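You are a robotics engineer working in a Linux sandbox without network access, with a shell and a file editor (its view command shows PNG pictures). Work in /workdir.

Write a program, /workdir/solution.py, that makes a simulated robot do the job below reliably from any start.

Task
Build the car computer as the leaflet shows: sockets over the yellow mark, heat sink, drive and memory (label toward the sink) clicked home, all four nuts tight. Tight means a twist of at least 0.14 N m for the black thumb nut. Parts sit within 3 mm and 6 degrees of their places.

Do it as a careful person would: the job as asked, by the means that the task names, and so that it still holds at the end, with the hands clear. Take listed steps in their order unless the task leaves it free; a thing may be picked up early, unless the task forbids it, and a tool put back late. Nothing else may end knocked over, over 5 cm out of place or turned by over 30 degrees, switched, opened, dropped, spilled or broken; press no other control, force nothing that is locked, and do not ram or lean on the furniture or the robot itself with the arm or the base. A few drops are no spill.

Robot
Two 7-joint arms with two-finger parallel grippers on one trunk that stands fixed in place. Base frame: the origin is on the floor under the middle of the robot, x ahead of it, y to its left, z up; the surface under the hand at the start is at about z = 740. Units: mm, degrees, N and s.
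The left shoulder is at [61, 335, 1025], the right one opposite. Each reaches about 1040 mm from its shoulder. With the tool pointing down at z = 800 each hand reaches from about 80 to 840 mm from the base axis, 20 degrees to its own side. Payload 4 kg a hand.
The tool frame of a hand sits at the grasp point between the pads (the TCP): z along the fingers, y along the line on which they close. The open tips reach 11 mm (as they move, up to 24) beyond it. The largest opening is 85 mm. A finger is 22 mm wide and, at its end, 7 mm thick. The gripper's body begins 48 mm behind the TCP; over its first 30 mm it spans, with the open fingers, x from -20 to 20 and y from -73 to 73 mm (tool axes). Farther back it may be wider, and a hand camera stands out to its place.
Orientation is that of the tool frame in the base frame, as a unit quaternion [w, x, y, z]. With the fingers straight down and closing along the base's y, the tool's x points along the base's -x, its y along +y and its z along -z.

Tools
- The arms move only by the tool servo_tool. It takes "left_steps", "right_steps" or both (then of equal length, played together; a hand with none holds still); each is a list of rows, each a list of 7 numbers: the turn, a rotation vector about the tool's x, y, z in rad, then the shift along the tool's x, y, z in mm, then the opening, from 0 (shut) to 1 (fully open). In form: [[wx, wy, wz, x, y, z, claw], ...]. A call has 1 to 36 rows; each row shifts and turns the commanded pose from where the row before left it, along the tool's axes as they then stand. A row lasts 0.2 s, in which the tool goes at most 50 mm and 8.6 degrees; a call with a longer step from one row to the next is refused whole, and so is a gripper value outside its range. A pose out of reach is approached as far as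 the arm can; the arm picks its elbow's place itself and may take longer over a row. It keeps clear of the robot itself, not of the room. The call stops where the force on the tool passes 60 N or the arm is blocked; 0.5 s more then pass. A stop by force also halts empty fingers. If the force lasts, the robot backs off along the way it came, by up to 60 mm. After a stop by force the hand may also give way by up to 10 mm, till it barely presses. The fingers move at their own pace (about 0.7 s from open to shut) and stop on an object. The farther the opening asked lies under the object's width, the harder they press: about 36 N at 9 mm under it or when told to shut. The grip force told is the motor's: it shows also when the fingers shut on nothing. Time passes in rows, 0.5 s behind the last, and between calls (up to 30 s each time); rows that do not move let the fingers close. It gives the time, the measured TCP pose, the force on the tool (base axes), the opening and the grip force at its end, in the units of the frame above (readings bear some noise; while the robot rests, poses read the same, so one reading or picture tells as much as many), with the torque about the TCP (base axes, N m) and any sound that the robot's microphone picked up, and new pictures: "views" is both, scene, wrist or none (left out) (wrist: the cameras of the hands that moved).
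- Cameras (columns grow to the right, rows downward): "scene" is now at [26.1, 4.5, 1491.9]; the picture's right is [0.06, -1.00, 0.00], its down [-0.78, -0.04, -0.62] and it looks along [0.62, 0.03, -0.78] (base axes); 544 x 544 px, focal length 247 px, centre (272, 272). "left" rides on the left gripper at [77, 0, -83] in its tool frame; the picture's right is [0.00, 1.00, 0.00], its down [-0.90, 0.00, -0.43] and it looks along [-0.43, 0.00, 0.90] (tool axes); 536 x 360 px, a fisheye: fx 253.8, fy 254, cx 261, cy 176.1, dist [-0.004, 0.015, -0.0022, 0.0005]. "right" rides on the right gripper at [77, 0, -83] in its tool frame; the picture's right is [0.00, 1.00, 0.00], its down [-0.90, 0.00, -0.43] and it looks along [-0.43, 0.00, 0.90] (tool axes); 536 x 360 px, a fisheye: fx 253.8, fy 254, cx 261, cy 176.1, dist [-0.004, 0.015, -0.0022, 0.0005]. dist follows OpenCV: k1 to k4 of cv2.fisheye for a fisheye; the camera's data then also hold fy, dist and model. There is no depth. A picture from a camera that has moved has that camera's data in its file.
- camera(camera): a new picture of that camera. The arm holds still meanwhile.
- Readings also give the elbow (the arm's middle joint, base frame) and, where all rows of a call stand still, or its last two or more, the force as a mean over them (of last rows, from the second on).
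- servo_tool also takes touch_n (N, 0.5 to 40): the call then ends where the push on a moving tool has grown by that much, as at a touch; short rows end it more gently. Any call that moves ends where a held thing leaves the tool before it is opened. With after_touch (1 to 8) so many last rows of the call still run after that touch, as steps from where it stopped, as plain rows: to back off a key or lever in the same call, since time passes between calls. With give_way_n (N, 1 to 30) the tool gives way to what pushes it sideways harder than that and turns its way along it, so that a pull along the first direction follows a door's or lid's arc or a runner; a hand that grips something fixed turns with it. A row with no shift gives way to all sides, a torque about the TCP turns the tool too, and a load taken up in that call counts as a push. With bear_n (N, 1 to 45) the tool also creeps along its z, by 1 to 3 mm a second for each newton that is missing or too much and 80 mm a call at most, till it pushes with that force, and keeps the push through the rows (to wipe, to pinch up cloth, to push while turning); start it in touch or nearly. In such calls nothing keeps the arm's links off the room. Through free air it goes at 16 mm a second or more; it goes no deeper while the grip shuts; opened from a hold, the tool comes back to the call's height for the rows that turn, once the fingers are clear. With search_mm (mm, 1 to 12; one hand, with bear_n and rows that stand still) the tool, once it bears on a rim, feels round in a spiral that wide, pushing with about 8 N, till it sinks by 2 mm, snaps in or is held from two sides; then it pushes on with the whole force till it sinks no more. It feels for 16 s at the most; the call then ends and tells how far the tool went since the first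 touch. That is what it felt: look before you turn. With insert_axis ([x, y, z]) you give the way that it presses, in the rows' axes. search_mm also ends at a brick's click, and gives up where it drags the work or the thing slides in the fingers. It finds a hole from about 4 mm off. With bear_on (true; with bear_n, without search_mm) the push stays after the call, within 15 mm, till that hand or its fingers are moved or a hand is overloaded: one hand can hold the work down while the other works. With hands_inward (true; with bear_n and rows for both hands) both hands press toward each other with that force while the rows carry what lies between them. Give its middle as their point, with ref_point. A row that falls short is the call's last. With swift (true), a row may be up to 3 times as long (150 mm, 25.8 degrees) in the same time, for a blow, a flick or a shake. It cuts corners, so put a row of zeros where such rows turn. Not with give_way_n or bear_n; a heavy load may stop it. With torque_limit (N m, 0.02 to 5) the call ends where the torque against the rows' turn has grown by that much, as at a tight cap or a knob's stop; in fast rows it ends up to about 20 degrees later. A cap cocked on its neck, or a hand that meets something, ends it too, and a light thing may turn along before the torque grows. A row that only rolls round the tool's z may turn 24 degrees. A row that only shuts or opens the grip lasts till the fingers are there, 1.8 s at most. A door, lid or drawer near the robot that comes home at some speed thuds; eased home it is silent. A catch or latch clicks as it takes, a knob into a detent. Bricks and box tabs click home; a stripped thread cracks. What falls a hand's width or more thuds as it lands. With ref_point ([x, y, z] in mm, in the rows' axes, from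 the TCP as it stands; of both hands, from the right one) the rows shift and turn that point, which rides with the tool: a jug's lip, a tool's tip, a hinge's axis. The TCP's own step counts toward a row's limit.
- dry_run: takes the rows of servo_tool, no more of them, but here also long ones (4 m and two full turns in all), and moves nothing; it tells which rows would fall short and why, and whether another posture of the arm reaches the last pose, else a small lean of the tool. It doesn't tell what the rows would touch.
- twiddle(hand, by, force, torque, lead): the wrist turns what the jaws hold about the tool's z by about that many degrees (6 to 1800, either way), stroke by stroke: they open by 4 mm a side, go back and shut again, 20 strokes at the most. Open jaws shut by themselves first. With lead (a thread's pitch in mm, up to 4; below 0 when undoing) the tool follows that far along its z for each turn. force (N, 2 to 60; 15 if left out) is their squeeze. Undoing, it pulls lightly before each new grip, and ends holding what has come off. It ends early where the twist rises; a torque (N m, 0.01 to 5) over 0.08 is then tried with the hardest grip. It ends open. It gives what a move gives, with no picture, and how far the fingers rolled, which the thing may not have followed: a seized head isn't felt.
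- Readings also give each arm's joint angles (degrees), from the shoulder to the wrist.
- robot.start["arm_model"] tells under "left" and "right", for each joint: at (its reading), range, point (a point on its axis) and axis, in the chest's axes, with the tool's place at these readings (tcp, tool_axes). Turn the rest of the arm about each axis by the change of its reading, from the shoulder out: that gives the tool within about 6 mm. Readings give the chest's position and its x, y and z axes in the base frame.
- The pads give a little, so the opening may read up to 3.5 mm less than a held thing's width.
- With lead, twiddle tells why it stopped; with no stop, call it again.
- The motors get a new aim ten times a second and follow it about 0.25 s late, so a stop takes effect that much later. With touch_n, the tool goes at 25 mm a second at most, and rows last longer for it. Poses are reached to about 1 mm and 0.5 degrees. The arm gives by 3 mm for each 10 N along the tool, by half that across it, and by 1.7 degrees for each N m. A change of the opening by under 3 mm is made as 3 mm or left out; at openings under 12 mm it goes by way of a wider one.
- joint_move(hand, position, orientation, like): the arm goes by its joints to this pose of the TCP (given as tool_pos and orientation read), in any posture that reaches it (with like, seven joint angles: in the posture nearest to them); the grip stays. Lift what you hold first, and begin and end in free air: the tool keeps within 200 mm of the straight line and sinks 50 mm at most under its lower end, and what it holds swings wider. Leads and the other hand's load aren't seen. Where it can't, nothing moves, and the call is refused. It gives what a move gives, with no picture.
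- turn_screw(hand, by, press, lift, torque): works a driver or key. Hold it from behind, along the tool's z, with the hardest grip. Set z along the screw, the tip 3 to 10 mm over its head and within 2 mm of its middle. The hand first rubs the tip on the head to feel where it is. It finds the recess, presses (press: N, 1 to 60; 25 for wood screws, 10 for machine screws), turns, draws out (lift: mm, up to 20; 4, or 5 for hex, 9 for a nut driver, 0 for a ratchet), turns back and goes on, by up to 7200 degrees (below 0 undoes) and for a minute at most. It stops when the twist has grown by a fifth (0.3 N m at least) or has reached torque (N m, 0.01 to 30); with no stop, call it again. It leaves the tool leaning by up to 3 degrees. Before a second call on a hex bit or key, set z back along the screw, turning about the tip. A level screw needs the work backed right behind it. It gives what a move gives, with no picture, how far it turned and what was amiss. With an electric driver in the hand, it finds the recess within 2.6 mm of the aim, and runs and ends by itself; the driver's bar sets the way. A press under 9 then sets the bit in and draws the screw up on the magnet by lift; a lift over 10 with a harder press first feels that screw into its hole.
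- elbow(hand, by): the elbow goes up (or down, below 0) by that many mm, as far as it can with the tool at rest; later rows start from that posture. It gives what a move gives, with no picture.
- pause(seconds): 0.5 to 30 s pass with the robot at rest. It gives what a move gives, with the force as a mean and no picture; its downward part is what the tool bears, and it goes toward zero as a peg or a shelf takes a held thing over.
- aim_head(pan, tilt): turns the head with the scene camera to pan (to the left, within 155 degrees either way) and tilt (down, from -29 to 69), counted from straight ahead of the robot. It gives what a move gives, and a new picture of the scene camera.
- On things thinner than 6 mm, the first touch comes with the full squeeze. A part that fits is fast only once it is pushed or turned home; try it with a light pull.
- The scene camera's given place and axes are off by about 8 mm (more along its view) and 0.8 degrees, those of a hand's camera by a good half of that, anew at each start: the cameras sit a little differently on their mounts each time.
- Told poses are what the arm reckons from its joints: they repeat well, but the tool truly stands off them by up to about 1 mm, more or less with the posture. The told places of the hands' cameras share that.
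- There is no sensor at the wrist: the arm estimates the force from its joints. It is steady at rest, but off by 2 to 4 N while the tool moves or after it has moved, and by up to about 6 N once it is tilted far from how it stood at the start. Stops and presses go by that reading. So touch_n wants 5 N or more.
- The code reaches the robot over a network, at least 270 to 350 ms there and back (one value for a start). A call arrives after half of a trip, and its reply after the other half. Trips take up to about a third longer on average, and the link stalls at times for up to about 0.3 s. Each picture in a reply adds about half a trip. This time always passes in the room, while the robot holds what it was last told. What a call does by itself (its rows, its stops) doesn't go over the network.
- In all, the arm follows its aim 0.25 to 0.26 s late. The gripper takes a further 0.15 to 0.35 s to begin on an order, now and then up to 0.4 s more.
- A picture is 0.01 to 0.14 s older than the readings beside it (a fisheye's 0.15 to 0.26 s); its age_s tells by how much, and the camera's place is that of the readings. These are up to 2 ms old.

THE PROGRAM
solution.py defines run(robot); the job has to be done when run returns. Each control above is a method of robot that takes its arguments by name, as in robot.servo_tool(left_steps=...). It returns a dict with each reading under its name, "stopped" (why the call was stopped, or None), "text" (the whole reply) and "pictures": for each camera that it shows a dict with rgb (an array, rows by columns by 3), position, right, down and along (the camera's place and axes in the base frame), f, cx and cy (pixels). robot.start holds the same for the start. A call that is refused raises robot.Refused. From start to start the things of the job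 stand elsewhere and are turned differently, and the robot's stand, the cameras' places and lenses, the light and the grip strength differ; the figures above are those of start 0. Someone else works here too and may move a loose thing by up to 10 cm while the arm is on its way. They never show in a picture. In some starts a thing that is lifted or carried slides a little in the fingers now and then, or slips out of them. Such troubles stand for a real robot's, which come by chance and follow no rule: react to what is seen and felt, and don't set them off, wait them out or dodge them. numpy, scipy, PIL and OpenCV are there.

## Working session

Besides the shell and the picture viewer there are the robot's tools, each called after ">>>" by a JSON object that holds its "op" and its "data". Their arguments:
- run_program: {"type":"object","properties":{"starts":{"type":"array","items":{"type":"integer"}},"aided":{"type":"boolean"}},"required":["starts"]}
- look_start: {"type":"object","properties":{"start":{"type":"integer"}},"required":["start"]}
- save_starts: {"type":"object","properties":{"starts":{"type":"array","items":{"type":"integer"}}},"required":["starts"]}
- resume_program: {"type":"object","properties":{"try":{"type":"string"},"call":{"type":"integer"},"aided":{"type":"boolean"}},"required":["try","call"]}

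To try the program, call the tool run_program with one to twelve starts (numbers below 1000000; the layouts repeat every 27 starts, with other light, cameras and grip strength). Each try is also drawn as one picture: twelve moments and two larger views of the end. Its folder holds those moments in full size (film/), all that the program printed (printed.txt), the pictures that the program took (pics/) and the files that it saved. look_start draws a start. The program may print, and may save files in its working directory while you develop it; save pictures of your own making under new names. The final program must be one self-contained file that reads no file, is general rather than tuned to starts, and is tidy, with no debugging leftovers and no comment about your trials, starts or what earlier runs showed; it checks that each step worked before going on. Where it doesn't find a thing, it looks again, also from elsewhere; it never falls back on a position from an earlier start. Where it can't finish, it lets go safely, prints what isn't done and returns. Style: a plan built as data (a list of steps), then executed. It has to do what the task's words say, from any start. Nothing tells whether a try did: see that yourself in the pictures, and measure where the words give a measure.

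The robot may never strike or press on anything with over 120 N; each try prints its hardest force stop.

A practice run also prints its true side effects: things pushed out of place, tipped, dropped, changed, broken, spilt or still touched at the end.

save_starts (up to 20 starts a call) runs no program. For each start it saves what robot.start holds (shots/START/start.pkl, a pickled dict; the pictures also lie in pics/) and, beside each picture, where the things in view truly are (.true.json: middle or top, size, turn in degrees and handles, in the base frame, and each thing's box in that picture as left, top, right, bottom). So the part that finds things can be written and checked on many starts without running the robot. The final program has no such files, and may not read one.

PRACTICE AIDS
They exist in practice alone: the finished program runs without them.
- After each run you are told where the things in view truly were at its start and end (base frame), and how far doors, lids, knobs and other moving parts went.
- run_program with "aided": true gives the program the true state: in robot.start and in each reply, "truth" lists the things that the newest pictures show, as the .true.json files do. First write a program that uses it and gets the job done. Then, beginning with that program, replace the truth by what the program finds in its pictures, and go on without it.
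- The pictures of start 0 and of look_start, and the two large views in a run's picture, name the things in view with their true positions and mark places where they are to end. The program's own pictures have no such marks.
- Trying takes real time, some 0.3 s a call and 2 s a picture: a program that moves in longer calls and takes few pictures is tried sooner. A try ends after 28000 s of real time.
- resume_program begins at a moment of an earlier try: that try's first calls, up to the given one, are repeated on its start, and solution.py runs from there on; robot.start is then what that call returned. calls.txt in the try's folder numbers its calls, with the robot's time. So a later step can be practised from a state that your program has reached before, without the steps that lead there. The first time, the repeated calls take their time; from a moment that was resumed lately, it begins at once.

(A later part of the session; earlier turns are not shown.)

```bash
cd /workdir; cat src/00_head.py src/01_geom.py src/07_bench.py src/08_planner.py
```

```text
"""Builds the car computer: finds the parts with the hand cameras, fits them in the leaflet's order."""
import contextlib
import functools
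import itertools
import math
import re
from collections import namedtuple

import cv2
import numpy as np
from scipy.spatial.transform import Rotation


# ---------------------------------------------------------------- geometry

UP = np.array([0.0, 0.0, 1.0])


def unit(v):
    v = np.asarray(v, float)
    return v / np.maximum(np.linalg.norm(v, axis=-1, keepdims=True), 1e-9)


def wrap(angle):
    return (angle + 180.0) % 360.0 - 180.0


def frame(at=(0, 0, 0), turn=None):
    """A 4 x 4 pose from a place and a rotation matrix."""
    pose = np.eye(4)
    pose[:3, 3] = at
    if turn is not None:
        pose[:3, :3] = turn
    return pose


def spin(axis, degrees):
    return cv2.Rodrigues(unit(axis) * math.radians(degrees))[0]


def rotation(vector):
    """The rotation matrix of a rotation vector in degrees."""
    return cv2.Rodrigues(np.radians(np.asarray(vector, float)))[0]


def rotation_vector(turn):
    return Rotation.from_matrix(turn).as_rotvec(degrees=True)


def swing(a, b):
    """The shortest rotation that takes direction a to direction b."""
    a, b = unit(a), unit(b)
    axis = np.cross(a, b)
    if np.linalg.norm(axis) < 1e-9:
        return np.eye(3) if a @ b > 0 else spin(np.cross(a, [0.6, 0.8, 0.0]), 180)
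    return spin(axis, angle_between(a, b))


def angle_between(a, b):
    return math.degrees(math.acos(np.clip(unit(a) @ unit(b), -1, 1)))


def inverse(pose):
    return np.linalg.inv(pose)


def apply(pose, points):
    return np.asarray(points, float) @ pose[:3, :3].T + pose[:3, 3]


def shifted(pose, by):
    return frame(pose[:3, 3] + by, pose[:3, :3])


def raised(pose, height):
    return shifted(pose, height * UP)


def nudged(pose, step):
    """The pose shifted by step[:3] and turned about its origin by step[3:], in its own axes."""
    return pose @ frame(step[:3], rotation(step[3:6]))


def heading(v):
    return math.degrees(math.atan2(v[1], v[0]))


def tilt_of(pose):
    return angle_between(pose[:3, 2], UP)


def flat(x, y, z, yaw):
    return frame((x, y, z), spin(UP, yaw))


def levelled(pose):
    return frame(pose[:3, 3], swing(pose[:3, 2], UP) @ pose[:3, :3])


def gap(a, b):
    """Distance and angle between two poses."""
    return (np.linalg.norm(a[:3, 3] - b[:3, 3]),
            np.linalg.norm(rotation_vector(a[:3, :3].T @ b[:3, :3])))


# ---------------------------------------------------------------- the bench

KINDS = (BASE, BOARD, SINK, PLATE, DRIVE, CARD, SPACER, NUT)
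SURVEY_AREA = ((230, -560), (900, 500))


class Bench:
    """What is known to be on the table."""

    def __init__(self):
        self.things, self.cloth = [], np.zeros((0, 3))
        self.upset = set()  # kinds that have given trouble, and may lie anyhow

    def loose(self, kind):
        return [thing for thing in self.things if thing.kind is kind and not thing.fitted]

    def the(self, kind):
        for thing in self.things:
            if thing.kind is kind:
                return thing
        raise Trouble(f"the {kind.name} is not to be seen")

    def others(self, *things):
        return [thing for thing in self.things if thing not in things]

    def place(self, seat):
        return levelled(self.the(seat.on).pose @ seat.pose)

    def update(self, thing, pose):
        """Notes a new pose; a fitted thing takes the whole assembly along."""
        change = pose @ inverse(thing.pose)
        for other in self.things:
            if other is thing or (thing.fitted and other.fitted):
                other.pose = change @ other.pose

    def count_in(self, kind, seat):
        """Notes that a part has become one with the assembly."""
        part = Thing(kind, self.the(seat.on).pose @ seat.pose, 1.0)
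        part.fitted = True
        same = [thing for thing in self.loose(kind)
                if kind.count == 1 or math.dist(thing.middle[:2], part.middle[:2]) < 10]
        self.things = [*self.others(*same), part]

    def walls(self):
        """The wall to the right of the work board, and the leaflet that leans behind it."""
        work = self.the(WORK).pose
        return Walls(apply(work, [(0, -540, 0), (180, 0, -12)]), [work[:3, 1], work[:3, :3] @ (-0.91, 0, 0.42)])

    def within_field(self, places):
        """Which places lie on the table, short of the leaflet behind the work board."""
        if not self.loose(WORK):
            return np.ones(len(places), bool)
        x = apply(inverse(self.the(WORK).pose), np.c_[places, np.zeros(len(places))])[:, 0]
        return (x > -400) & (x < 160)

    def votes(self, shots, low, high):
        return Votes(shots, low, high, 48 + max([TABLE + 12, *(t.middle[2] for t in self.things if t.fitted)]))

    def find(self, kind, votes, others, least):
        """The things of one kind that the votes and pictures show, besides the others."""
        wanted = kind.count - sum(thing.fitted or kind.count == 1 for thing in others if thing.kind is kind)
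        rests = kind.rests + kind.tumbles * (kind in self.upset)
        places = itertools.islice(votes.search(kind, rests, 0.3, self.within_field), wanted + 2 * (kind.size < 45))
        found = [recognise(kind, guesses, votes, others) for guesses in places] if wanted else []
        kept = []
        for thing in sorted(filter(None, found), key=lambda thing: -thing.match):
            if thing.match > least and all(math.dist(thing.middle, other.middle) > 9 for other in kept):
                kept.append(thing)
        for thing in kept[:wanted]:
            if kind is WORK:
                thing.pose = flat(*thing.pose[:2, 3], TABLE + 12, heading(thing.pose[:3, 0]))
            votes.explain(thing)
        return kept[:wanted]

    def take_stock(self, shots, kinds=KINDS, known=()):
        """Forgets the loose things, but for the known ones, and finds them afresh in pictures of the whole table."""
        votes = self.votes(shots, *SURVEY_AREA)
        work = self.find(WORK, votes, [], 0.35) or self.loose(WORK)
        self.things = work + [thing for thing in self.things if thing.fitted or thing in known]
        for thing in self.things:
            votes.explain(thing)
        for kind in kinds:
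            self.things += self.find(kind, votes, self.things, 0.55)
        places = votes.place(np.argwhere(votes.colours["green"][::2, ::2, :15:2] > 0.6) * 2)
        self.cloth = places[np.abs(places[:, 1] - self.the(WORK).pose[1, 3]) > 320]

    def refresh(self, shots, centre, radius, sought):
        """Looks over close pictures for the sought kind and the small parts; gives the sought things it saw."""
        votes, seen = self.votes(shots, centre[:2] - radius - sought.size, centre[:2] + radius + sought.size), []
        kinds = [kind for kind in KINDS if kind is sought or kind in (SINK, SPACER, NUT)]
        doubted = [thing for kind in kinds for thing in self.loose(kind)
                   if np.abs(thing.middle - centre)[:2].max() < radius + sought.size]
        for thing in self.others(*doubted):
            votes.explain(thing)
        for kind in kinds:
            old = [thing for thing in self.loose(kind) if thing in doubted or kind.count == 1]
            found = self.find(kind, votes, self.others(*old, *doubted), 0.8)
            for thing in old:
                replaced = any(kind.count == 1 or math.dist(thing.middle, new.middle) < 12 for new in found)
                if replaced or (kind is sought and math.dist(thing.middle, centre) < 12):
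                    self.things.remove(thing)
            self.things += found
            seen += found if kind is sought else []
        return seen

    def find_again(self, shots):
        """Finds the assembly by its topmost plate after it has been shifted; tells whether it did."""
        top = max((thing for thing in self.things if thing.fitted and thing.kind in (BASE, BOARD, PLATE)),
                  key=lambda thing: thing.pose[2, 3])
        votes = self.votes(shots, top.middle[:2] - 220, top.middle[:2] + 220)
        votes.floor[:] = top.points[:, 2].min()
        covers = [thing for thing in self.things if thing.fitted and thing is not top]
        for guess in next(votes.search(top.kind, list(filter(lies_flat, top.kind.rests)), 0.1), [])[:12]:
            guess = min(guess @ top.kind.twins, key=lambda pose: gap(pose, top.pose)[1])
            moved = [(thing.kind.solids, guess @ inverse(top.pose) @ thing.pose) for thing in covers]
            pose, share = fit(top.kind.solids, guess, shots, (4, 4, 1, 0.3, 0.3, 8), (12, 8, 5, 3, 2, 1.5), moved)
            if share > 0.5:
                self.update(top, pose)
                return True
        return False

    def height_in(self, kind, seat, shots):
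        """How far above this seat the pictures show such a part, square over it; None if they show none."""
        place = self.place(seat)
        middle = apply(place, kind.middle)
        covers = covers_of(thing for thing in self.things if thing.fitted)
        pose, share = max((fit(kind.solids, raised(place, height), shots, (0.4, 0.4, 1, 0.7, 0.7, 0.7),
                               (3, 2, 1.5), covers) for height in (0, 3.5)), key=lambda trial: trial[1])
        votes = Votes(shots, middle[:2] - kind.size - 15, middle[:2] + kind.size + 15, middle[2] + 40)
        match, offset = share + 0.5 * votes.score(kind, pose), apply(pose, kind.middle) - middle
        return offset[2] if match > 0.7 and np.hypot(*offset[:2]) < 2.8 and gap(pose, place)[1] < 5.5 else None

    def room(self, body, pose, things, most):
        """How far a body at this pose keeps off the table, the cloth and the things, up to `most`."""
        points, back = apply(pose, body.points), inverse(pose)
        reach = Box(points.min(0), points.max(0))
        room = body.nearest(apply(back, self.cloth), min(most, reach.low[2] - TABLE))
        for thing in things:
            if room > 0 and reach.distance(thing.middle[None])[0] < thing.kind.size + 90:
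                room = body.apart(thing.kind, back @ thing.pose, room)
        return room

    def level_spots(self, margin):
        """A grid of points that have level ground for this far (along x and y) round them."""
        work = self.the(WORK)
        grid = np.mgrid[-340:100:10, -300:301:10].reshape(2, -1).T
        beyond = (np.abs(grid) - (140, 300)) / margin
        on_board, on_table = (beyond < -0.75).all(1), beyond[:, 0] > 1.1
        spots = apply(work.pose, np.c_[grid, np.zeros(len(grid))])
        spots[:, 2] = np.where(on_board, TABLE + 12, TABLE)
        return spots[on_board | on_table]

    def free_spots(self, thing, count):
        """Places with much room round them where a thing may be set down."""
        spots = self.level_spots(thing.kind.size + 15)
        work = self.the(WORK)
        probes = apply(inverse(work.pose), spots + 5 * UP)
        room = np.min([other.distance(spots + 5 * UP) for other in self.others(thing, work)]
                      + [solid.distance(probes) for solid in work.kind.solids[2:]], axis=0) - thing.kind.size
        merit = np.minimum(room, 50) - 0.04 * np.linalg.norm(spots - thing.middle, axis=1)
        merit = np.where(room > 15, merit - 0.06 * np.abs(spots[:, :2] - (480, 0)).sum(1), -np.inf)
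        chosen = []
        while len(chosen) < count and merit.max() > -np.inf:
            chosen.append(spots[merit.argmax()])
            merit[np.linalg.norm(spots - chosen[-1], axis=1) < 70] = -np.inf
        return chosen


# ---------------------------------------------------------------- planning grasps

# Taking `thing`, whose pose or one of its twins is `start`, with a grasp and setting it down at `goal`.
Way = namedtuple("Way", "cost arm thing grasp start goal")
SLACK_OPEN, SLACK_RELEASE = 12, 9


class Planner:
    def __init__(self, bench, arms):
        self.bench, self.arms = bench, arms

    def strains(self, arm, kind, grasps, poses):
        """For each grasp and pose of a part: the tool's pose and its strain, infinite where it meets the ground."""
        tools = poses[None] @ np.array([grasp.pose for grasp in grasps])[:, None]
        strain = arm.strain(tools)
        ground = np.minimum((poses[:, 2, :3] @ kind.points.T).min(1) + poses[:, 2, 3], TABLE + 12)
        for grasp, row, tool in zip(grasps, strain, tools):
            p = np.flatnonzero(np.isfinite(row))
            lowest = (tool[p, 2, :3] @ hand_body(grasp.width).corners.T).min(1) + tool[p, 2, 3]
            row[p[lowest < ground[p] - 0.1]] = np.inf
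        return tools, strain

    def crowding(self, tool, opening, thing):
        """What the nearness of other things to the hand costs; it is lifted by what heights may be off."""
        room = self.bench.room(hand_body(opening), raised(tool, 1.5), self.bench.others(thing), 6)
        return 4 * (6 - room) if room > 0.2 else np.inf

    def best_way(self, thing, source, grasps, goals, onward=0.0):
        """The cheapest way to take the thing from source to one of the goals, each with its onward cost; or None."""
        starts, goals = source @ thing.kind.twins, np.array(goals)

        def cheapest(tools, strains, opening, limit):
            best = limit, None
            for k in np.argsort(strains):
                if strains[k] >= best[0]:
                    break
                cost = strains[k] + self.crowding(tools[k], opening, thing)
                best = (cost, k) if cost < best[0] else best
            return best

        options, best = [], Way(np.inf, *[None] * 5)
        for arm in self.arms:
            (picks, taking), (places, setting) = (self.strains(arm, thing.kind, grasps, poses)
                                                  for poses in (starts, goals))
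            setting += onward
            options += [(grasp.cost + taking[g].min() + setting[g].min(), arm, grasp,
                         (picks[g], taking[g]), (places[g], setting[g])) for g, grasp in enumerate(grasps)]
        for least, arm, grasp, pick, place in sorted(options, key=lambda option: option[0]):
            if least >= best.cost - 1:
                break
            limit = best.cost - grasp.cost
            taking, s = cheapest(*pick, grasp.width + SLACK_OPEN, limit - place[1].min())
            if s is not None:
                setting, g = cheapest(*place, grasp.width + SLACK_RELEASE, limit - taking)
                if g is not None:
                    best = Way(grasp.cost + taking + setting, arm, thing, grasp, starts[s], goals[g])
        return best if best.arm else None

    def outlook(self, kind, grasps, starts, twins, goals, onward=0.0):
        """For each start, what it would cost to take a part from there to one of the goals, given room."""
        starts, costs = (starts[:, None] @ twins).reshape(-1, 4, 4), np.array([[grasp.cost] for grasp in grasps])
        totals = [costs + self.strains(arm, kind, grasps, starts)[1]
                  + (self.strains(arm, kind, grasps, goals)[1] + onward).min(1, keepdims=True) for arm in self.arms]
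        return np.min(totals, axis=(0, 1)).reshape(-1, len(twins)).min(1)

    def direct(self, thing, source, seat):
        return self.best_way(thing, source, thing.kind.grasps, self.bench.place(seat) @ thing.kind.twins)

    def detour(self, thing, source, grasps, goals, onward, carry_on):
        """The cheapest way to a goal from which carry_on finds a further way; or None."""
        for _ in range(16):
            way = self.best_way(thing, source, grasps, goals, onward)
            if not way or carry_on(way.goal):
                return way
            onward = np.where(np.abs(goals - way.goal).max((1, 2)) < 0.6, np.inf, onward)
        return None

    def route(self, thing, seat):
        """The next move of the thing, and whether it ends at the seat: else it ends upright or on its side."""
        kind, way = thing.kind, self.direct(thing, thing.pose, seat)
        if way:
            return way, True
        spots = self.bench.free_spots(thing, 5)
        upright, lying = (np.array([kind.resting(turn, spot) for spot in spots for turn in spun(rotations, 30)])
                          for rotations in (UPRIGHT, kind.sides))
        if kind.holder:
            upright = np.array([self.bench.place(kind.holder)])
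        if len(upright):
            last = self.outlook(kind, kind.grasps, upright, kind.twins, self.bench.place(seat) @ kind.twins) / 2

            def set_upright(source):
                return self.detour(thing, source, [*kind.grasps, *kind.tipping], upright, last,
                                   lambda goal: self.direct(thing, goal, seat))

            way = set_upright(thing.pose)
            if not way and len(lying):
                onward = self.outlook(kind, kind.tipping, lying, kind.twins[abs(kind.twins[:, 0, 0]) > 0.999],
                                      upright, last)
                way = self.detour(thing, thing.pose, kind.tipping, lying, onward, set_upright)
        if way:
            return way, False
        raise Trouble(f"no grasp leads from the {kind.name} to its place")

    def shortfall(self, bases):
        """For each pose of the base plate, how much reach is lacking for the work on it."""
        lack = np.zeros(len(bases))
        for step in PLAN:
            if step.kind in (DRIVE, CARD, SPACER):
                above = bases[:, :3, :] @ (*step.seat.pose[:2, 3], step.seat.entry + 70, 1)
                tools = np.array([tool_pose(at, 0) for at in above])
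                arms = [arm for arm in self.arms if step.kind is SPACER
                        or any(arm.spare(tool_pose(part.middle, 0)) > 0 for part in self.bench.loose(step.kind))]
                lack = np.maximum(lack, np.min([25 - arm.spare(tools) for arm in arms or self.arms], axis=0))
        return lack

    def sites(self):
        """The poses that suit the base plate better than its own, best first."""
        base, work = self.bench.the(BASE), self.bench.the(WORK)
        poses = np.array([base.pose, *(BASE.resting(work.pose[:3, :3], spot)
                                       for spot in self.bench.level_spots(np.array([68, 80])))])
        costs = self.shortfall(poses) ** 2 / 4 + 0.25 * np.linalg.norm(poses[:, :3, 3] - base.pose[:3, 3], axis=1)
        costs[1:] += 25 + 20 * (poses[1:, 2, 3] < TABLE + 12)
        for thing in self.bench.others(base):
            points = thing.points[::2] if thing is not work else thing.points[work.kind.points[:, 2] > 1][::3]
            local = (points[:, :2] - poses[:, None, :2, 3]) @ poses[:, :2, :2]
            room = np.linalg.norm(np.maximum(np.abs(local) - (68, 80), 0), axis=2).min(1)
            costs[1:] += np.where(room[1:] > 6, np.maximum(20 - room[1:], 0), np.inf)
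        if tilt_of(base.pose) > 1.5 or abs(heading(base.pose[:3, 0])) > 45:
            costs[0] = np.inf
        return [poses[k] for k in np.argsort(costs) if costs[k] < costs[0]]

    def low_path(self, way):
        """Tool poses that carry the base plate, level and just above all in its way, to over its goal."""
        arm, start = way.arm, way.thing.pose
        yaws = [arm.bearing(tool) + arm.roll(tool) for tool in (start @ way.grasp.pose, way.goal @ way.grasp.pose)]
        turn = yaws[1] - yaws[0] + wrap(heading(way.goal[:3, 0]) - heading(start[:3, 0]) - yaws[1] + yaws[0])
        shares = np.linspace(0, 1, 3 + int(abs(turn) / 8 + gap(start, way.goal)[0] / 15))
        for height in range(20, 110, 10):
            poses = [flat(*(start + share * (way.goal - start))[:2, 3], way.goal[2, 3] + height,
                          heading(start[:3, 0]) + share * turn) for share in shares]
            if all(self.bench.room(BASE, raised(pose, -12), self.bench.others(way.thing), 6) > 5 for pose in poses):
                break
        return [arm.within_reach(pose @ inverse(arm.held))
                for pose in (raised(start, poses[0][2, 3] - start[2, 3]), *poses)]
```

```bash
cd /workdir; cat dev/hooks.py dev/mk.sh dev/env.py dev/plan_off.py dev/starts.py dev/drops.py dev/sum.sh; ls runs runs/016* | head -40
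```

```text
# ======== development hooks (not part of the program) ========
import pickle, time, traceback, json
np.set_printoptions(suppress=True, linewidth=200, precision=1)
_D = dict(n=0, shot=0, job=None, truth={}, events=[])
_NAMES={'work board':'grey work board','base plate':'computer base plate','main board':'main board','top plate':'top plate with fan','heat sink':'blue heat sink','memory card':'blue memory card','flash drive':'red flash drive','spacer':'brass spacer','thumb nut':'black thumb nut'}
def _t():
    return _D['job'].arms[0].readings.get('t', 0) if _D['job'] else 0
import builtins
_file = open('log.txt', 'w')
def _log(*a):
    builtins.print(f"[{_D['n']}|{_t():.0f}]", *a, flush=True, file=_file)
def print(*a):
    _log('!!', *a); builtins.print(*[str(x)[-300:] for x in a])
def _p(pose):
    return f"({pose[0,3]:.1f},{pose[1,3]:.1f},{pose[2,3]:.1f} y{heading(pose[:3,0]):.1f} t{tilt_of(pose):.1f})"
def _vs(th):
    T = _D['truth'].get(_NAMES[th.kind.name])
    if not T: return ''
    cs = corners_of(th.kind.solids); c = apply(th.pose, (cs.min(0)+cs.max(0))/2)
    t = min(T, key=lambda t: np.linalg.norm(t['centre'][:2]-c[:2])); d = c-t['centre']
    return f" vs[{d[0]:.0f},{d[1]:.0f},{d[2]:.0f} y{t['yaw']} T{t['tilt']}]"
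def _th(th):
    return f"{th.kind.name}{_p(th.pose)} m{th.match:.2f}{_vs(th)}"
def _wrap(owner, name, after=None, before=None):
    old = getattr(owner, name) if not isinstance(owner, dict) else owner[name]
    def new(*a, **k):
        c = time.process_time()
        if before: before(*a, **k)
        r = old(*a, **k)
        if after: after(r, time.process_time()-c, *a, **k)
        return r
    if isinstance(owner, dict): owner[name] = new
    else: setattr(owner, name, new)
def _init(r, c, job, robot):
    _D['job'] = job; _truth(robot.start)
def _truth(reply):
    if reply.get('truth'):
        by = {}
        for t in reply['truth']:
            if 'centre' in t: by.setdefault(t['name'], []).append(t)
        _D['truth'].update(by)
_wrap(Job, '__init__', _init)
def _call(r, c, arm, control, **k):
    _D['n'] += 1; _truth(r)
    if control == 'camera':
        pic = dict(r['pictures'][arm.name]); _D['pic'] = pic
        return
    opts = {a: b for a, b in k.items() if a not in ('views', 'hand', 'insert_axis') and not a.endswith('_steps')}
    heard = [l for l in r['text'].splitlines() if l.startswith(('heard', 'fingers rolled', 'sank', 'search'))]
    rows = len(k.get(arm.name+'_steps', ()))
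    st = (r['stopped'] or '').replace('the force on the tool changed by as much as was asked', 'TOUCH')[:110]
    lean = angle_between(-UP, arm.pose[:3, 2])
    if opts or st or heard or arm.load or arm.read('elbow')[2] < 1150 or arm.lowest(arm.pose) < ROOF-1 or _D.get('all'):
        _log(f"  {arm.name[0]} {control[:5]} {rows}", *(f"{a}={b}" for a, b in opts.items()), arm.pose[:3, 3], f"r{arm.roll(arm.pose):.0f} l{lean:.0f} e{arm.read('elbow')[2]:.0f} F", arm.read('ft_force'), f"w{arm.opening:.1f}", st, *heard)
    if 'search_mm' in k or (st and 'TOUCH' not in st and control != 'twiddle'): _log('     TEXT', arm.read('joint angles'), [l for l in r['text'].splitlines() if not l.startswith(('left_', 'right_', 'chest', 'head', 't:', 'stopped'))])
_wrap(Arm, 'call', _call)
def _look(shot, c, arm):
    pic = _D['pic']; shot.number = _D['shot']; _D['shot'] += 1
    pic['rgb'] = cv2.imencode('.png', np.asarray(pic['rgb'], np.uint8))[1]
    B = _D['job'].bench
    pickle.dump(dict(pic=pic, hand=arm.name, mount=arm.camera.mount, grey=arm.camera.grey, opening=arm.opening, call=_D['n'], t=_t(), truth=_D['truth'],
                     things=[(t.kind.name, t.pose, t.fitted, t.match) for t in B.things], cloth=B.cloth, load=arm.load and arm.load.kind.name, held=arm.held), open(f"shot{shot.number:03d}.pkl", 'wb'))
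_wrap(Arm, 'look', _look)
def _nums(shots): return ','.join(str(getattr(s, 'number', '?')) for s in shots)
_last = {}
_wrap(globals(), 'fit', lambda r, c, *a, **k: _last.update(fit=r))
def _measure(r, c, job, thing, shots, *a, **k):
    old = _last['old']; pose, share = _last['fit']
    _log(f" measure #{_nums(shots)} {thing.kind.name} {r} share {share:.2f} moved", pose[:3, 3]-old[:3, 3], f"{gap(old, pose)[1]:.1f}deg ->", _p(pose), _vs(thing))
_wrap(Job, 'measure', _measure, lambda job, thing, *a, **k: _last.update(old=thing.pose.copy()))
def _hold(r, c, job, way, shot):
    d = inverse(_last['held']) @ way.arm.held; e = way.grasp.pose @ way.arm.held
    _log(f" hold #{shot.number} share {_last['fit'][1]:.2f} change", d[:3, 3], rotation_vector(d[:3, :3]), 'total', e[:3, 3], rotation_vector(e[:3, :3]), _vs(way.thing))
_wrap(Job, 'check_hold', _hold, lambda job, way, shot: _last.update(held=way.arm.held.copy()))
def _stock(r, c, bench, shots, *a, **k):
    _log(f"stock #{shots[0].number}-{shots[-1].number} cpu {c:.0f} cloth {len(bench.cloth)}")
    for t in bench.things: _log('      ', _th(t))
_wrap(Bench, 'take_stock', _stock)
_wrap(Bench, 'refresh', lambda r, c, b, shots, *a: _log(f" refresh #{_nums(shots)} cpu {c:.1f}", *map(_th, r), '| loose', {k.name[:2]: len(b.loose(k)) for k in (SINK, SPACER, NUT)}))
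_wrap(Bench, 'find_again', lambda r, c, b, shots: _log(f" find_again #{_nums(shots)}", r, _th(b.the(BASE))))
_wrap(globals(), 'calibrate', lambda r, c, things, shots: _log(f"calibrate #{_nums(shots)} share {r[1]:.2f} cpu {c:.0f}", np.array2string(shots[0].camera.mount, precision=2), _p(r[0][0])))
def _way(way):
    ln = [angle_between(-UP, (p@way.grasp.pose)[:3, 2]) for p in (way.start, way.goal)]
    return f"{way.arm.name} {way.thing.kind.name} cost {way.cost:.0f} {_p(way.start)} -> {_p(way.goal)} lean {ln[0]:.0f},{ln[1]:.0f} grasp {way.grasp.pose[:3,3]}"
_wrap(Planner, 'route', lambda r, c, *a: _log(f" route final={r[1]} cpu {c:.1f}"))
_wrap(Job, 'pick', None, lambda job, way: _log(' PICK', _way(way)))
_wrap(Job, 'bring', lambda r, c, job, way, step: _log(' home', r[:3, 3]))
_wrap(Bench, 'height_in', lambda r, c, b, kind, seat, shots: _log(f" height_in #{_nums(shots)} {kind.name} {r if r is None else round(r, 1)} share {_last['fit'][1]:.2f}", _vs(Thing(kind, b.place(seat)))))
_wrap(Arm, 'swing_elbow', lambda r, c, arm, path: _log(f" swing {arm.name} cpu {c:.1f}", _last['ja'], '->', arm.read('joint angles')), lambda arm, path: _last.update(ja=arm.read('joint angles')))
_wrap(Job, 'recover', None, lambda job: _log(' recover'))
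_wrap(globals(), 'carry_out', lambda r, c, job, step: _log(f"=== {step.name} {'done' if r else 'FAILED'} cpu {c:.0f}"), lambda job, step: _log('=== begin', step.name))
_glide = Arm.glide
_D['drops'] = {}
_rng = np.random.default_rng(0)
def _dropping(arm, path):
    todo = arm.load and _D['drops'].get(arm.load.kind.name)
    if not todo or len(path) < 8 or arm.lowest(path[len(path)//2]) < ROOF - 25 or _D.get('once') is arm.load:
        return _glide(arm, path)
    share, tilt = todo.pop(0)
    if share is None:
        _D['once'] = arm.load
        return _glide(arm, path)
    high = [k for k, p in enumerate(path) if arm.lowest(p) > ROOF - 25]
    k = high[int(share * (len(high) - 1))]
    _glide(arm, path[:k + 1])
    if tilt:
        over = frame(arm.aim[:3, 3], spin(spin(UP, _rng.uniform(0, 360))[:, 0], tilt) @ arm.aim[:3, :3])
        arm.move(arm.within_reach(raised(over, 10)), speed=20)
    thing, arm.load = arm.load, None
    arm.grip(arm.opening + 8); arm.grip(0)
    _log(' DROPPED', thing.kind.name, thing.middle)
    thing.lose()
    raise Trouble('dropped on purpose')
Arm.glide = _dropping
_run = run
def _dog(*a):
    raise RuntimeError('watchdog')
def run(robot):
    import signal
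    try:
        signal.signal(signal.SIGVTALRM, _dog); signal.setitimer(signal.ITIMER_VIRTUAL, 900)
        signal.signal(signal.SIGALRM, _dog); signal.setitimer(signal.ITIMER_REAL, 4500)
    except Exception as e:
        print('no watchdog', e)
    try:
        n = min(_STARTS, key=lambda n: math.dist(_STARTS[n], [*robot.start['left_tool_pos'], *robot.start['right_tool_pos']])) if '_STARTS' in globals() else None
        if '_DROPS' in globals() and n in _DROPS:
            _D['drops'], last = _DROPS[n]; _log('start', n, _DROPS[n])
            del PLAN[[s.name for s in PLAN].index(last) + 1:]
        _run(robot)
    except Exception:
        print(traceback.format_exc())
    import resource
    _log('END cpu', round(time.process_time()), 'MB', resource.getrusage(0).ru_maxrss//1024)
#!/bin/bash
# usage: mk.sh experiment.py
cat /workdir/src/*.py $1 > /workdir/solution.py; python3 -m py_compile /workdir/solution.py; date
import glob,pickle,sys,os
_ns=globals()
for _f in sorted(glob.glob('/workdir/src/*.py')):
    exec(compile(open(_f).read(),_f,'exec'),_ns)
def draw(shot,items,scale=3,crop=None,reach=1.5,flip=False):
    im=cv2.resize(np.clip(shot.image,0,255).astype(np.uint8)[:,:,::-1],None,fx=scale,fy=scale,interpolation=cv2.INTER_CUBIC)
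    allp=[]
    for solids,pose in items:
        eye=shot.pose[:3,3]
        pts=np.concatenate([p[0] for s in solids if s.tint for p in s.outline(apply(inverse(pose),eye))])
        w=apply(pose,pts); k=~hidden(solids,pose,eye,w,-.15); w=w[k]; vis=shot.sees(w)
        for p,v in zip(shot.project(w),vis):
            q=(p+.5)*scale-.5; allp.append(q)
            if abs(q).max()<1e4: cv2.circle(im,(int(round(q[0]*16)),int(round(q[1]*16))),14,(0,255,255) if v else (255,0,255),-1,cv2.LINE_AA,4)
    if crop:
        allp=np.array(allp); c=(allp.min(0)+allp.max(0))/2
        im=cv2.getRectSubPix(im,(crop[0],crop[1]),(float(c[0]),float(c[1])))
    return im
def grid(ims,n):
    ims=list(ims)
    while len(ims)%n: ims.append(np.zeros_like(ims[0]))
    return np.vstack([np.hstack(ims[i:i+n]) for i in range(0,len(ims),n)])
def load(run,pat='*'):
    out=[]; cams={'left':Camera(),'right':Camera()}
    for f in sorted(glob.glob(f'/workdir/runs/{run}/shot{pat}.pkl')):
        d=pickle.load(open(f,'rb')); c=cams[d['hand']]; c.remount(d['mount'])
        if 'grey' in d: c.grey=d['grey']
        s=Shot(d['pic'],c,d['opening']); s.log=d; out.append(s)
    return out
def show(s,scale=3,crop=(400,400),raw=False):
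    items=[(globals()[n],p) for n,p in s.log['items']]
    if not items: return cv2.resize(np.clip(s.image,0,255).astype(np.uint8)[:,88:448,::-1],crop,interpolation=cv2.INTER_CUBIC)
    return draw(s,items,scale,crop)
def loadcal(r):
    M=pickle.load(open('/workdir/dev/mounts.pkl','rb'))[r]; S=load(r)
    for h in ('left','right'):
        C=[s for s in S if s.log['hand']==h and s.log['tag']=='survey']; C[0].camera.remount(M[h]); C[0].camera.balance(C)
    return S,pickle.load(open(f'/workdir/runs/{r}/truth.pkl','rb')),M
RUNS=[os.path.basename(d) for d in sorted(glob.glob('/workdir/runs/01[12]_start*'))]
def crop(s,p,sc=3,sz=(300,300)):
    q=s.project(np.array([p],float))[0]
    im=cv2.resize(np.clip(s.image,0,255).astype(np.uint8)[:,:,::-1],None,fx=sc,fy=sc,interpolation=cv2.INTER_CUBIC)
    return cv2.getRectSubPix(im,sz,(float(q[0]*sc),float(q[1]*sc)))
np.set_printoptions(suppress=True,linewidth=200)
import time
NAMES={'work board':'grey work board','base plate':'computer base plate','main board':'main board','top plate':'top plate with fan','heat sink':'blue heat sink','memory card':'blue memory card','flash drive':'red flash drive','spacer':'brass spacer','thumb nut':'black thumb nut'}
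def versus(th,T):
    c=apply(th.pose,(corners_of(th.kind.solids).min(0)+corners_of(th.kind.solids).max(0))/2); tt=[t for t in T if t['name']==NAMES[th.kind.name]]
    t=min(tt,key=lambda t:np.linalg.norm(t['centre'][:2]-c[:2])) if tt else None
    if t is None or np.linalg.norm(t['centre'][:2]-c[:2])>15: return f"{th.match:.2f}({c[0]:.0f},{c[1]:.0f})"
    d=c-t['centre']; o=f"{th.match:.2f}[{d[0]:.0f},{d[1]:.0f},{d[2]:.0f}"
    if t['tilt'] or tilt_of(th.pose)>2: o+=f" T{tilt_of(th.pose):.0f}/{t['tilt']}"
    per={'heat sink':90,'top plate':180,'flash drive':180}.get(th.kind.name,360)
    if th.kind.name not in('spacer','thumb nut'):
        e=(heading(th.pose[:3,0])-t['yaw']-90+per/2)%per-per/2
        if abs(e)>1.5: o+=f" y{e:.0f}"
    return o+']'
KN={k.name:k for k in (WORK,*KINDS)}
def shots(run,ns,cams=None):
    out=[]; cams=cams or {'left':Camera(),'right':Camera()}
    for n in ns:
        d=pickle.load(open(f'/workdir/runs/{run}/shot{n:03d}.pkl','rb')); c=cams[d['hand']]; c.remount(d['mount']); c.grey=d['grey']
        pic=dict(d['pic']); pic['rgb']=cv2.imdecode(pic['rgb'],1)
        s=Shot(pic,c,d['opening']); s.log=d; s.number=n; out.append(s)
    return out
def bench_of(s):
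    B=Bench(); B.cloth=s.log['cloth']
    for k,p,f,m in s.log['things']:
        t=Thing(KN[k],p,m); t.fitted=f; B.things.append(t)
    return B
def raw(s,sc=1): return cv2.resize(np.clip(s.image,0,255).astype(np.uint8)[:,:,::-1],None,fx=sc,fy=sc,interpolation=cv2.INTER_CUBIC)
exec(open('/workdir/dev/env.py').read())
import json
class Fake:
    class Refused(Exception): pass
def scene(n):
    r=Fake(); r.start=pickle.load(open(f'/workdir/shots/{n}/start.pkl','rb')); job=Job(r); B=job.bench
    T={}
    for f in glob.glob(f'/workdir/shots/{n}/pics/*.true.json'):
        for t in json.load(open(f))['things']: T[(t['name'],tuple(t.get('centre',())))]=t
    for t in T.values():
        K=[k for k in KN.values() if NAMES[k.name]==t['name']]
        if not K: continue
        K=K[0]; z=t["foot_top_z"][0]; c=t['centre']; tl=t['tilt']; R=spin(UP,t['yaw']+90)
        if tl in(90,180): R=R@spin((0,1,0),tl); z=740 if z<746 else 752
        elif tl:
            w=[u for u in T.values() if u['name']=='main board'][0]['centre']; wx,wy=w[0]-64,w[1]-200
            out=(-1,0,0) if abs(c[0]-(wx-140))<abs(abs(c[1]-wy)-300) else (0,np.sign(c[1]-wy),0)
            R=spin(np.cross(UP,out),tl)@R; z=740
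        if K is WORK: continue
        th=Thing(K,K.resting(R,np.array([c[0],c[1],z])),1.2); B.things.append(th)
    b=B.the(BOARD).pose; B.things.append(Thing(WORK,b@frame((-64,-200,752-b[2,3]))))
    for a in job.arms: a.walls=B.walls()
    return job
if __name__=='__main__':
  for n in map(int,sys.argv[1:]) if sys.argv[1:] else range(27):
    job=scene(n); B=job.bench; P=job.planner; t0=time.time(); base=B.the(BASE); o=[f"{n}: base {base.middle[:2].round()} y{heading(base.pose[:3,0]):.0f} lack {P.shortfall(base.pose[None])[0]:.0f}"]
    way=next(filter(None,(P.best_way(base,base.pose,BASE.grasps,[s]) for s in itertools.islice(P.sites(),25))),None)
    if way:
        way.arm.held=inverse(way.grasp.pose); path=P.low_path(way); o.append(f"-> {way.goal[:3,3].round()} {way.arm.name[0]}{way.cost:.0f} h{(path[1]@way.arm.held)[2,3]-way.goal[2,3]:.0f} lack {P.shortfall(way.goal[None])[0]:.0f}"); base.pose=way.goal
    base.fitted=True
    for st in PLAN[2:]:
        seat=B.place(st.seat); s=st.name[:2]+':'
        try:
          for i in range(5):
            arm,th=job.choose(st); way,fin=P.route(th,st.seat); th.pose=way.goal
            ln=[angle_between(-UP,(p@way.grasp.pose)[:3,2]) for p in (way.start,way.goal)]
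            s+=f"{way.arm.name[0].upper()}{way.cost:.0f}"+(f"({ln[0]:.0f},{ln[1]:.0f})" if max(ln)>3 else '')
            if fin: th.pose=seat; th.fitted=True; break
            s+='>'
        except Trouble as e: s+='FAIL'; th.pose=seat; th.fitted=True
        o.append(s)
    print(*o,f'{time.time()-t0:.0f}s',flush=True)
_STARTS = {0: [443.3, 125.1, 1096.6, 413.1, -201.6, 1084.9], 1: [445.7, 112.4, 1086.9, 506.0, -370.3, 1004.8], 2: [408.7, 212.1, 1094.5, 482.8, -250.0, 1069.7], 3: [523.8, 145.8, 1025.2, 468.7, -275.8, 1090.1], 4: [459.0, 30.9, 993.7, 458.9, -291.4, 1038.6], 5: [444.3, 117.5, 1044.4, 489.6, -236.6, 991.3], 6: [528.9, 125.2, 1007.4, 489.0, -237.2, 1071.2], 7: [510.2, 188.1, 1046.1, 483.1, -249.6, 1019.3], 8: [486.8, 241.8, 1064.1, 418.0, -191.4, 1084.7], 9: [515.5, 171.0, 1043.4, 407.5, -212.5, 1094.5], 10: [526.0, 137.6, 996.0, 488.1, -239.2, 998.5], 11: [508.9, 191.9, 1051.2, 483.6, -247.7, 1068.5], 12: [434.6, 148.9, 1056.6, 483.0, -249.8, 1068.8], 13: [498.0, 216.4, 997.5, 471.8, -270.7, 1022.8], 14: [510.8, 184.6, 1011.8, 484.3, -246.5, 992.8], 15: [514.4, 176.1, 991.6, 477.5, -259.7, 1075.3], 16: [501.5, 209.2, 1059.2, 504.3, -202.4, 1043.8], 17: [417.2, 193.8, 1076.0, 470.7, -271.8, 1033.3], 18: [502.8, 204.3, 992.2, 491.1, -232.2, 1036.1], 19: [519.0, 161.4, 1019.5, 500.5, -212.0, 1055.8], 20: [449.5, 96.1, 1071.1, 501.0, -211.6, 1061.4], 21: [444.5, 117.8, 1051.7, 480.0, -255.5, 1063.5], 22: [519.1, 161.2, 990.0, 515.5, -355.5, 993.3], 23: [535.5, 93.4, 1005.7, 466.4, -279.4, 1035.4], 24: [419.1, 190.4, 1089.1, 476.2, -263.6, 1082.8], 25: [375.1, 28.0, 1054.5, 473.6, -410.9, 1013.8], 26: [517.0, 167.7, 1036.2, 485.3, -243.6, 1008.9]}
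_DROPS = {
 7: ({'heat sink': [(0.1, 30), (0.3, 35), (0.9, 30)]}, 'drive'),
 24: ({'flash drive': [(0.1, 0), (0.5, 20), (0.9, 20)]}, 'memory'),
 0: ({'memory card': [(0.1, 0), (0.5, 20), (0.9, 20)]}, 'spacer 1'),
 12: ({'main board': [(0.1, 0)], 'spacer': [(0.9, 10), (0.5, 20)], 'top plate': [(0.2, 0)], 'thumb nut': [(0.95, 10), (0.7, 20)]}, 'nut 1'),
}
#!/bin/bash
# summary of a run's logs
for d in /workdir/runs/$1*; do echo "## $(basename $d)"; grep -E '!!|FAILED|END|find_again| False |elbow|left the tool|blocked|force on' $d/log.txt | cut -c1-${2:-170}; done
runs:
002_start1
004_start3
005_start1
006_start3
007_start3
008_start7
009_start7
010_start7
011_start1
011_start2
011_start20
011_start3
011_start4
011_start8
012_start1
012_start3
012_start7
013_start7
014_start1
014_start15
014_start20
014_start23
014_start3
014_start4
014_start5
014_start7
014_start8
015_start4
016_start0
016_start12
016_start15
016_start20
016_start23
016_start24
016_start5
016_start7
016_start8

runs/016_start0:
```

```bash
cd /workdir; for n in 7 8 0; do echo "## $n"; cut -c1-260 runs/016_start$n/log.txt | head -14; done; head -5 runs/016_start7/calls.txt | cut -c1-600; diff <(sed -n '/def path/,/def play/p' src_014/06_arm.py) <(sed -n '/def path/,/def play/p' src/06_arm.py); grep -n "def park" -A12 src_014/*.py
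```

```text
## 7
[0|0] start 7 ({'heat sink': [(0.1, 30), (0.3, 35), (0.9, 30)]}, 'drive')
[0|0] === begin finding the parts
[1|2]   r joint 0 like=[-15.466562633803386, 22.361466151251918, -37.58620598859123, 88.66478737877547, 14.032880202924195, 73.64039429546031, 156.01177043640354] position=[483.1, -249.6, 1019.3] orientation=[0.001, 0.001, 1.0, 0.0] [ 483.  -249.5 1019.3] r169
[1|2]  swing right cpu 0.2 [-26.4  28.2 -57.4  88.3  24.2  76.7 146.5] -> [-15.6  22.4 -37.7  88.6  14.1  73.7 155.9]
[2|4]   r servo 5 [ 472.8 -269.6 1015.6] r-157 l1 e1389 F [-0.7 -0.3  0.3] w85.2 stopped in row 5 (right hand): the arm was blocked (upper arm on something outside); the commanded pose is now
[2|4]      TEXT [-34.6  30.9 -68.1  91.4  29.8  77.7 175.5] ["right joints allow a turn about the tool's z of: [360.0, -30.0]", 'the right upper arm leant on something, up to 38 N', 'stops so far: 1']
[2|4]  swing right cpu 0.1 [-34.6  30.9 -68.1  91.4  29.8  77.7 175.5] -> [-34.6  30.9 -68.1  91.4  29.8  77.7 175.5]
[2|4]  swing right cpu 0.1 [-34.6  30.9 -68.1  91.4  29.8  77.7 175.5] -> [-34.6  30.9 -68.1  91.4  29.8  77.7 175.5]
[2|4]  swing right cpu 0.1 [-34.6  30.9 -68.1  91.4  29.8  77.7 175.5] -> [-34.6  30.9 -68.1  91.4  29.8  77.7 175.5]
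[2|4]  swing right cpu 0.1 [-34.6  30.9 -68.1  91.4  29.8  77.7 175.5] -> [-34.6  30.9 -68.1  91.4  29.8  77.7 175.5]
[2|4]  swing right cpu 0.1 [-34.6  30.9 -68.1  91.4  29.8  77.7 175.5] -> [-34.6  30.9 -68.1  91.4  29.8  77.7 175.5]
[3|11]  swing right cpu 0.1 [-34.5  30.8 -67.8  91.4  29.6  77.6 175.4] -> [-34.5  30.8 -67.8  91.4  29.6  77.6 175.4]
[3|11]  swing right cpu 0.1 [-34.5  30.8 -67.8  91.4  29.6  77.6 175.4] -> [-34.5  30.8 -67.8  91.4  29.6  77.6 175.4]
[3|11]  swing right cpu 0.1 [-34.5  30.8 -67.8  91.4  29.6  77.6 175.4] -> [-34.5  30.8 -67.8  91.4  29.6  77.6 175.4]
## 8
[0|0] === begin finding the parts
[0|0]  swing right cpu 0.3 [-15.8  15.  -47.9  87.2  11.1  82.7 147.5] -> [-15.8  15.  -47.9  87.2  11.1  82.7 147.5]
[2|5]   r joint 0 like=[-37.81378720225114, 38.142680214535574, -95.17348400061942, 91.18637832729472, 37.95884800434809, 91.99174122565356, 162.18068948453993] position=[421.0, -228.4, 1066.5] orientation=[0.002, -0.335, 0.942, 0.003] [ 416.7 -223.8 1072.1] r
[2|5]      TEXT [-37.   27.3 -83.2  91.2  29.   86.1 172.4] ['the right upper arm leant on something, up to 60 N', 'hardest press of base, trunk or arm so far: 59 N', 'stops so far: 1']
[3|7]   r joint 0 like=[-33.30451536673935, 50.37603186730377, -108.78702096222939, 91.26831136199162, 48.61746814414749, 103.2579166417294, 149.26014007822747] position=[421.0, -228.4, 1066.5] orientation=[0.002, -0.335, 0.942, 0.003] [ 410.5 -220.  1073.7] r
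[3|7]      TEXT [-36.1  28.1 -85.1  91.4  30.3  87.6 171. ] ['the right upper arm leant on something, up to 47 N', 'hardest press of base, trunk or arm so far: 59 N', 'stops so far: 2']
[4|9]   r joint 0 like=[-25.903976284269955, 61.9399578161803, -122.11133963654054, 91.43148722117527, 57.27612400805804, 116.94865608524414, 137.307149917908] position=[421.0, -228.4, 1066.5] orientation=[0.002, -0.335, 0.942, 0.003] [ 400.4 -214.2 1076.4] r-
[4|9]      TEXT [-34.5  30.  -88.7  91.5  32.6  90.8 167.9] ['the right upper arm leant on something, up to 50 N', 'hardest press of base, trunk or arm so far: 59 N', 'stops so far: 3']
[4|9]  swing right cpu 0.1 [-37.8  26.7 -80.   91.2  26.3  84.2 175.4] -> [-34.5  30.  -88.7  91.5  32.6  90.8 167.9]
[5|11]   r joint 0 like=[-31.53357778881877, 42.25787473630198, -102.72975922906524, 91.54255058496149, 43.294725407712605, 100.64909161104114, 154.3553248429054] position=[400.4, -214.2, 1076.4] orientation=[-0.007, -0.368, 0.929, -0.033] [ 395.7 -210.1 1079.
[5|11]      TEXT [-33.1  33.4 -93.9  91.5  36.4  94.3 163. ] ['the right upper arm leant on something, up to 40 N', 'hardest press of base, trunk or arm so far: 59 N', 'stops so far: 4']
[6|13]   r joint 0 like=[-25.02387969176399, 54.422915197210806, -115.8112109429414, 91.66634567639557, 52.20861288851225, 113.31661818165534, 141.3957177021615] position=[400.4, -214.2, 1076.4] orientation=[-0.007, -0.368, 0.929, -0.033] [ 392.1 -208.2 1082.4
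[6|13]      TEXT [-33.3  30.3 -91.7  91.8  34.4  92.8 165.4] ['the right upper arm leant on something, up to 43 N', 'hardest press of base, trunk or arm so far: 59 N', 'stops so far: 5']
[6|13]  swing right cpu 0.1 [-34.5  30.  -88.7  91.5  32.6  90.8 167.9] -> [-33.3  30.3 -91.7  91.8  34.4  92.8 165.4]
## 0
[0|0] start 0 ({'memory card': [(0.1, 0), (0.5, 20), (0.9, 20)]}, 'spacer 1')
[0|0] === begin finding the parts
[1|2]   r joint 0 like=[-20.771762660890023, 14.833829195138865, -52.54338210538813, 88.24199229835183, 11.857291561391666, 82.7453440806188, 147.64859858143112] position=[413.1, -201.6, 1084.9] orientation=[0.0, -0.001, 1.0, -0.001] [ 413.3 -201.8 1084.4] r16
[1|2]  swing right cpu 0.3 [-30.7  21.7 -72.   88.   20.7  85.3 138.2] -> [-20.4  14.8 -52.   88.3  11.7  82.7 147.9]
[2|4]  swing right cpu 0.1 [-40.1  26.8 -82.2  92.   26.9  84.6 175.3] -> [-40.1  26.8 -82.2  92.   26.9  84.6 175.3]
[2|4]  swing right cpu 0.1 [-40.1  26.8 -82.2  92.   26.9  84.6 175.3] -> [-40.1  26.8 -82.2  92.   26.9  84.6 175.3]
[2|4]  swing right cpu 0.1 [-40.1  26.8 -82.2  92.   26.9  84.6 175.3] -> [-40.1  26.8 -82.2  92.   26.9  84.6 175.3]
[2|4]  swing right cpu 0.1 [-40.1  26.8 -82.2  92.   26.9  84.6 175.3] -> [-40.1  26.8 -82.2  92.   26.9  84.6 175.3]
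[2|4]  swing right cpu 0.1 [-40.1  26.8 -82.2  92.   26.9  84.6 175.3] -> [-40.1  26.8 -82.2  92.   26.9  84.6 175.3]
[2|4]  swing right cpu 0.1 [-40.1  26.8 -82.2  92.   26.9  84.6 175.3] -> [-40.1  26.8 -82.2  92.   26.9  84.6 175.3]
[3|10]  swing right cpu 0.1 [-39.8  26.8 -81.9  92.   26.9  84.7 175.2] -> [-39.8  26.8 -81.9  92.   26.9  84.7 175.2]
[3|10]  swing right cpu 0.1 [-39.8  26.8 -81.9  92.   26.9  84.7 175.2] -> [-39.8  26.8 -81.9  92.   26.9  84.7 175.2]
[3|10]  swing right cpu 0.1 [-39.8  26.8 -81.9  92.   26.9  84.7 175.2] -> [-39.8  26.8 -81.9  92.   26.9  84.7 175.2]
[3|10]  swing right cpu 0.1 [-39.8  26.8 -81.9  92.   26.9  84.7 175.2] -> [-39.8  26.8 -81.9  92.   26.9  84.7 175.2]
1 2.0 s joint_move
2 4.1 s servo_tool
3 10.6 s servo_tool
0a1,22
>     def path(self, goals, speed, turn):
>         """Poses along straight runs through the goals, turning the way round which keeps off the wrist's stop."""
>         path, last, roll = [], self.aim, self.roll(self.aim)
>         if abs(roll) > 140 and roll * self.read("joint angles")[6] > 0:  # it has gone past the half turn
>             roll -= math.copysign(360, roll)
>         yaw0 = self.bearing(last) + 180 + roll
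>         for goal in goals:
>             yaw1 = self.bearing(goal) + 180 + self.roll(goal)
>             lean0, lean1 = (rotation_vector(swing(-UP, pose[:3, 2])) for pose in (last, goal))
>             if gap(last, goal)[1] < 10:
>                 yaw1 = yaw0 + wrap(yaw1 - yaw0)
>             start, way = last[:3, 3], goal[:3, 3] - last[:3, 3]
>             angle = abs(yaw1 - yaw0) + np.linalg.norm(lean1 - lean0)
>             count = max(1, math.ceil(max(np.linalg.norm(way) / speed, angle / turn)))
>             path += [tool_pose(start + share * way, yaw0 + share * (yaw1 - yaw0), lean0 + share * (lean1 - lean0))
>                      for share in np.arange(1, count + 1) / count]
>             last, yaw0 = path[-1], yaw1
>             if np.linalg.norm(way) > 20:
>                 path.append(last)
>         return path
> 
>     def play(self, path, **options):
src_014/09_job.py:38:    def park(self, arm):
src_014/09_job.py-39-        place = (430, 380 * arm.side, 1000)
src_014/09_job.py-40-        if math.dist(arm.pose[:3, 3], place) > 20:
src_014/09_job.py-41-            self.hop(arm, tool_pose(place, 180))
src_014/09_job.py-42-
src_014/09_job.py-43-    def nearest_arm(self, point):
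src_014/09_job.py-44-        return min(self.arms, key=lambda arm: math.dist(arm.shoulder, point))
src_014/09_job.py-45-
src_014/09_job.py-46-    def view(self, arm, target, angles, distance=185):
src_014/09_job.py-47-        """A picture of the target from as near as is safe, leaning out where the reach asks for it."""
src_014/09_job.py-48-        bearing = heading(target - arm.shoulder)
src_014/09_job.py-49-        if not arm.load:
src_014/09_job.py-50-            arm.claw = 85.0
```

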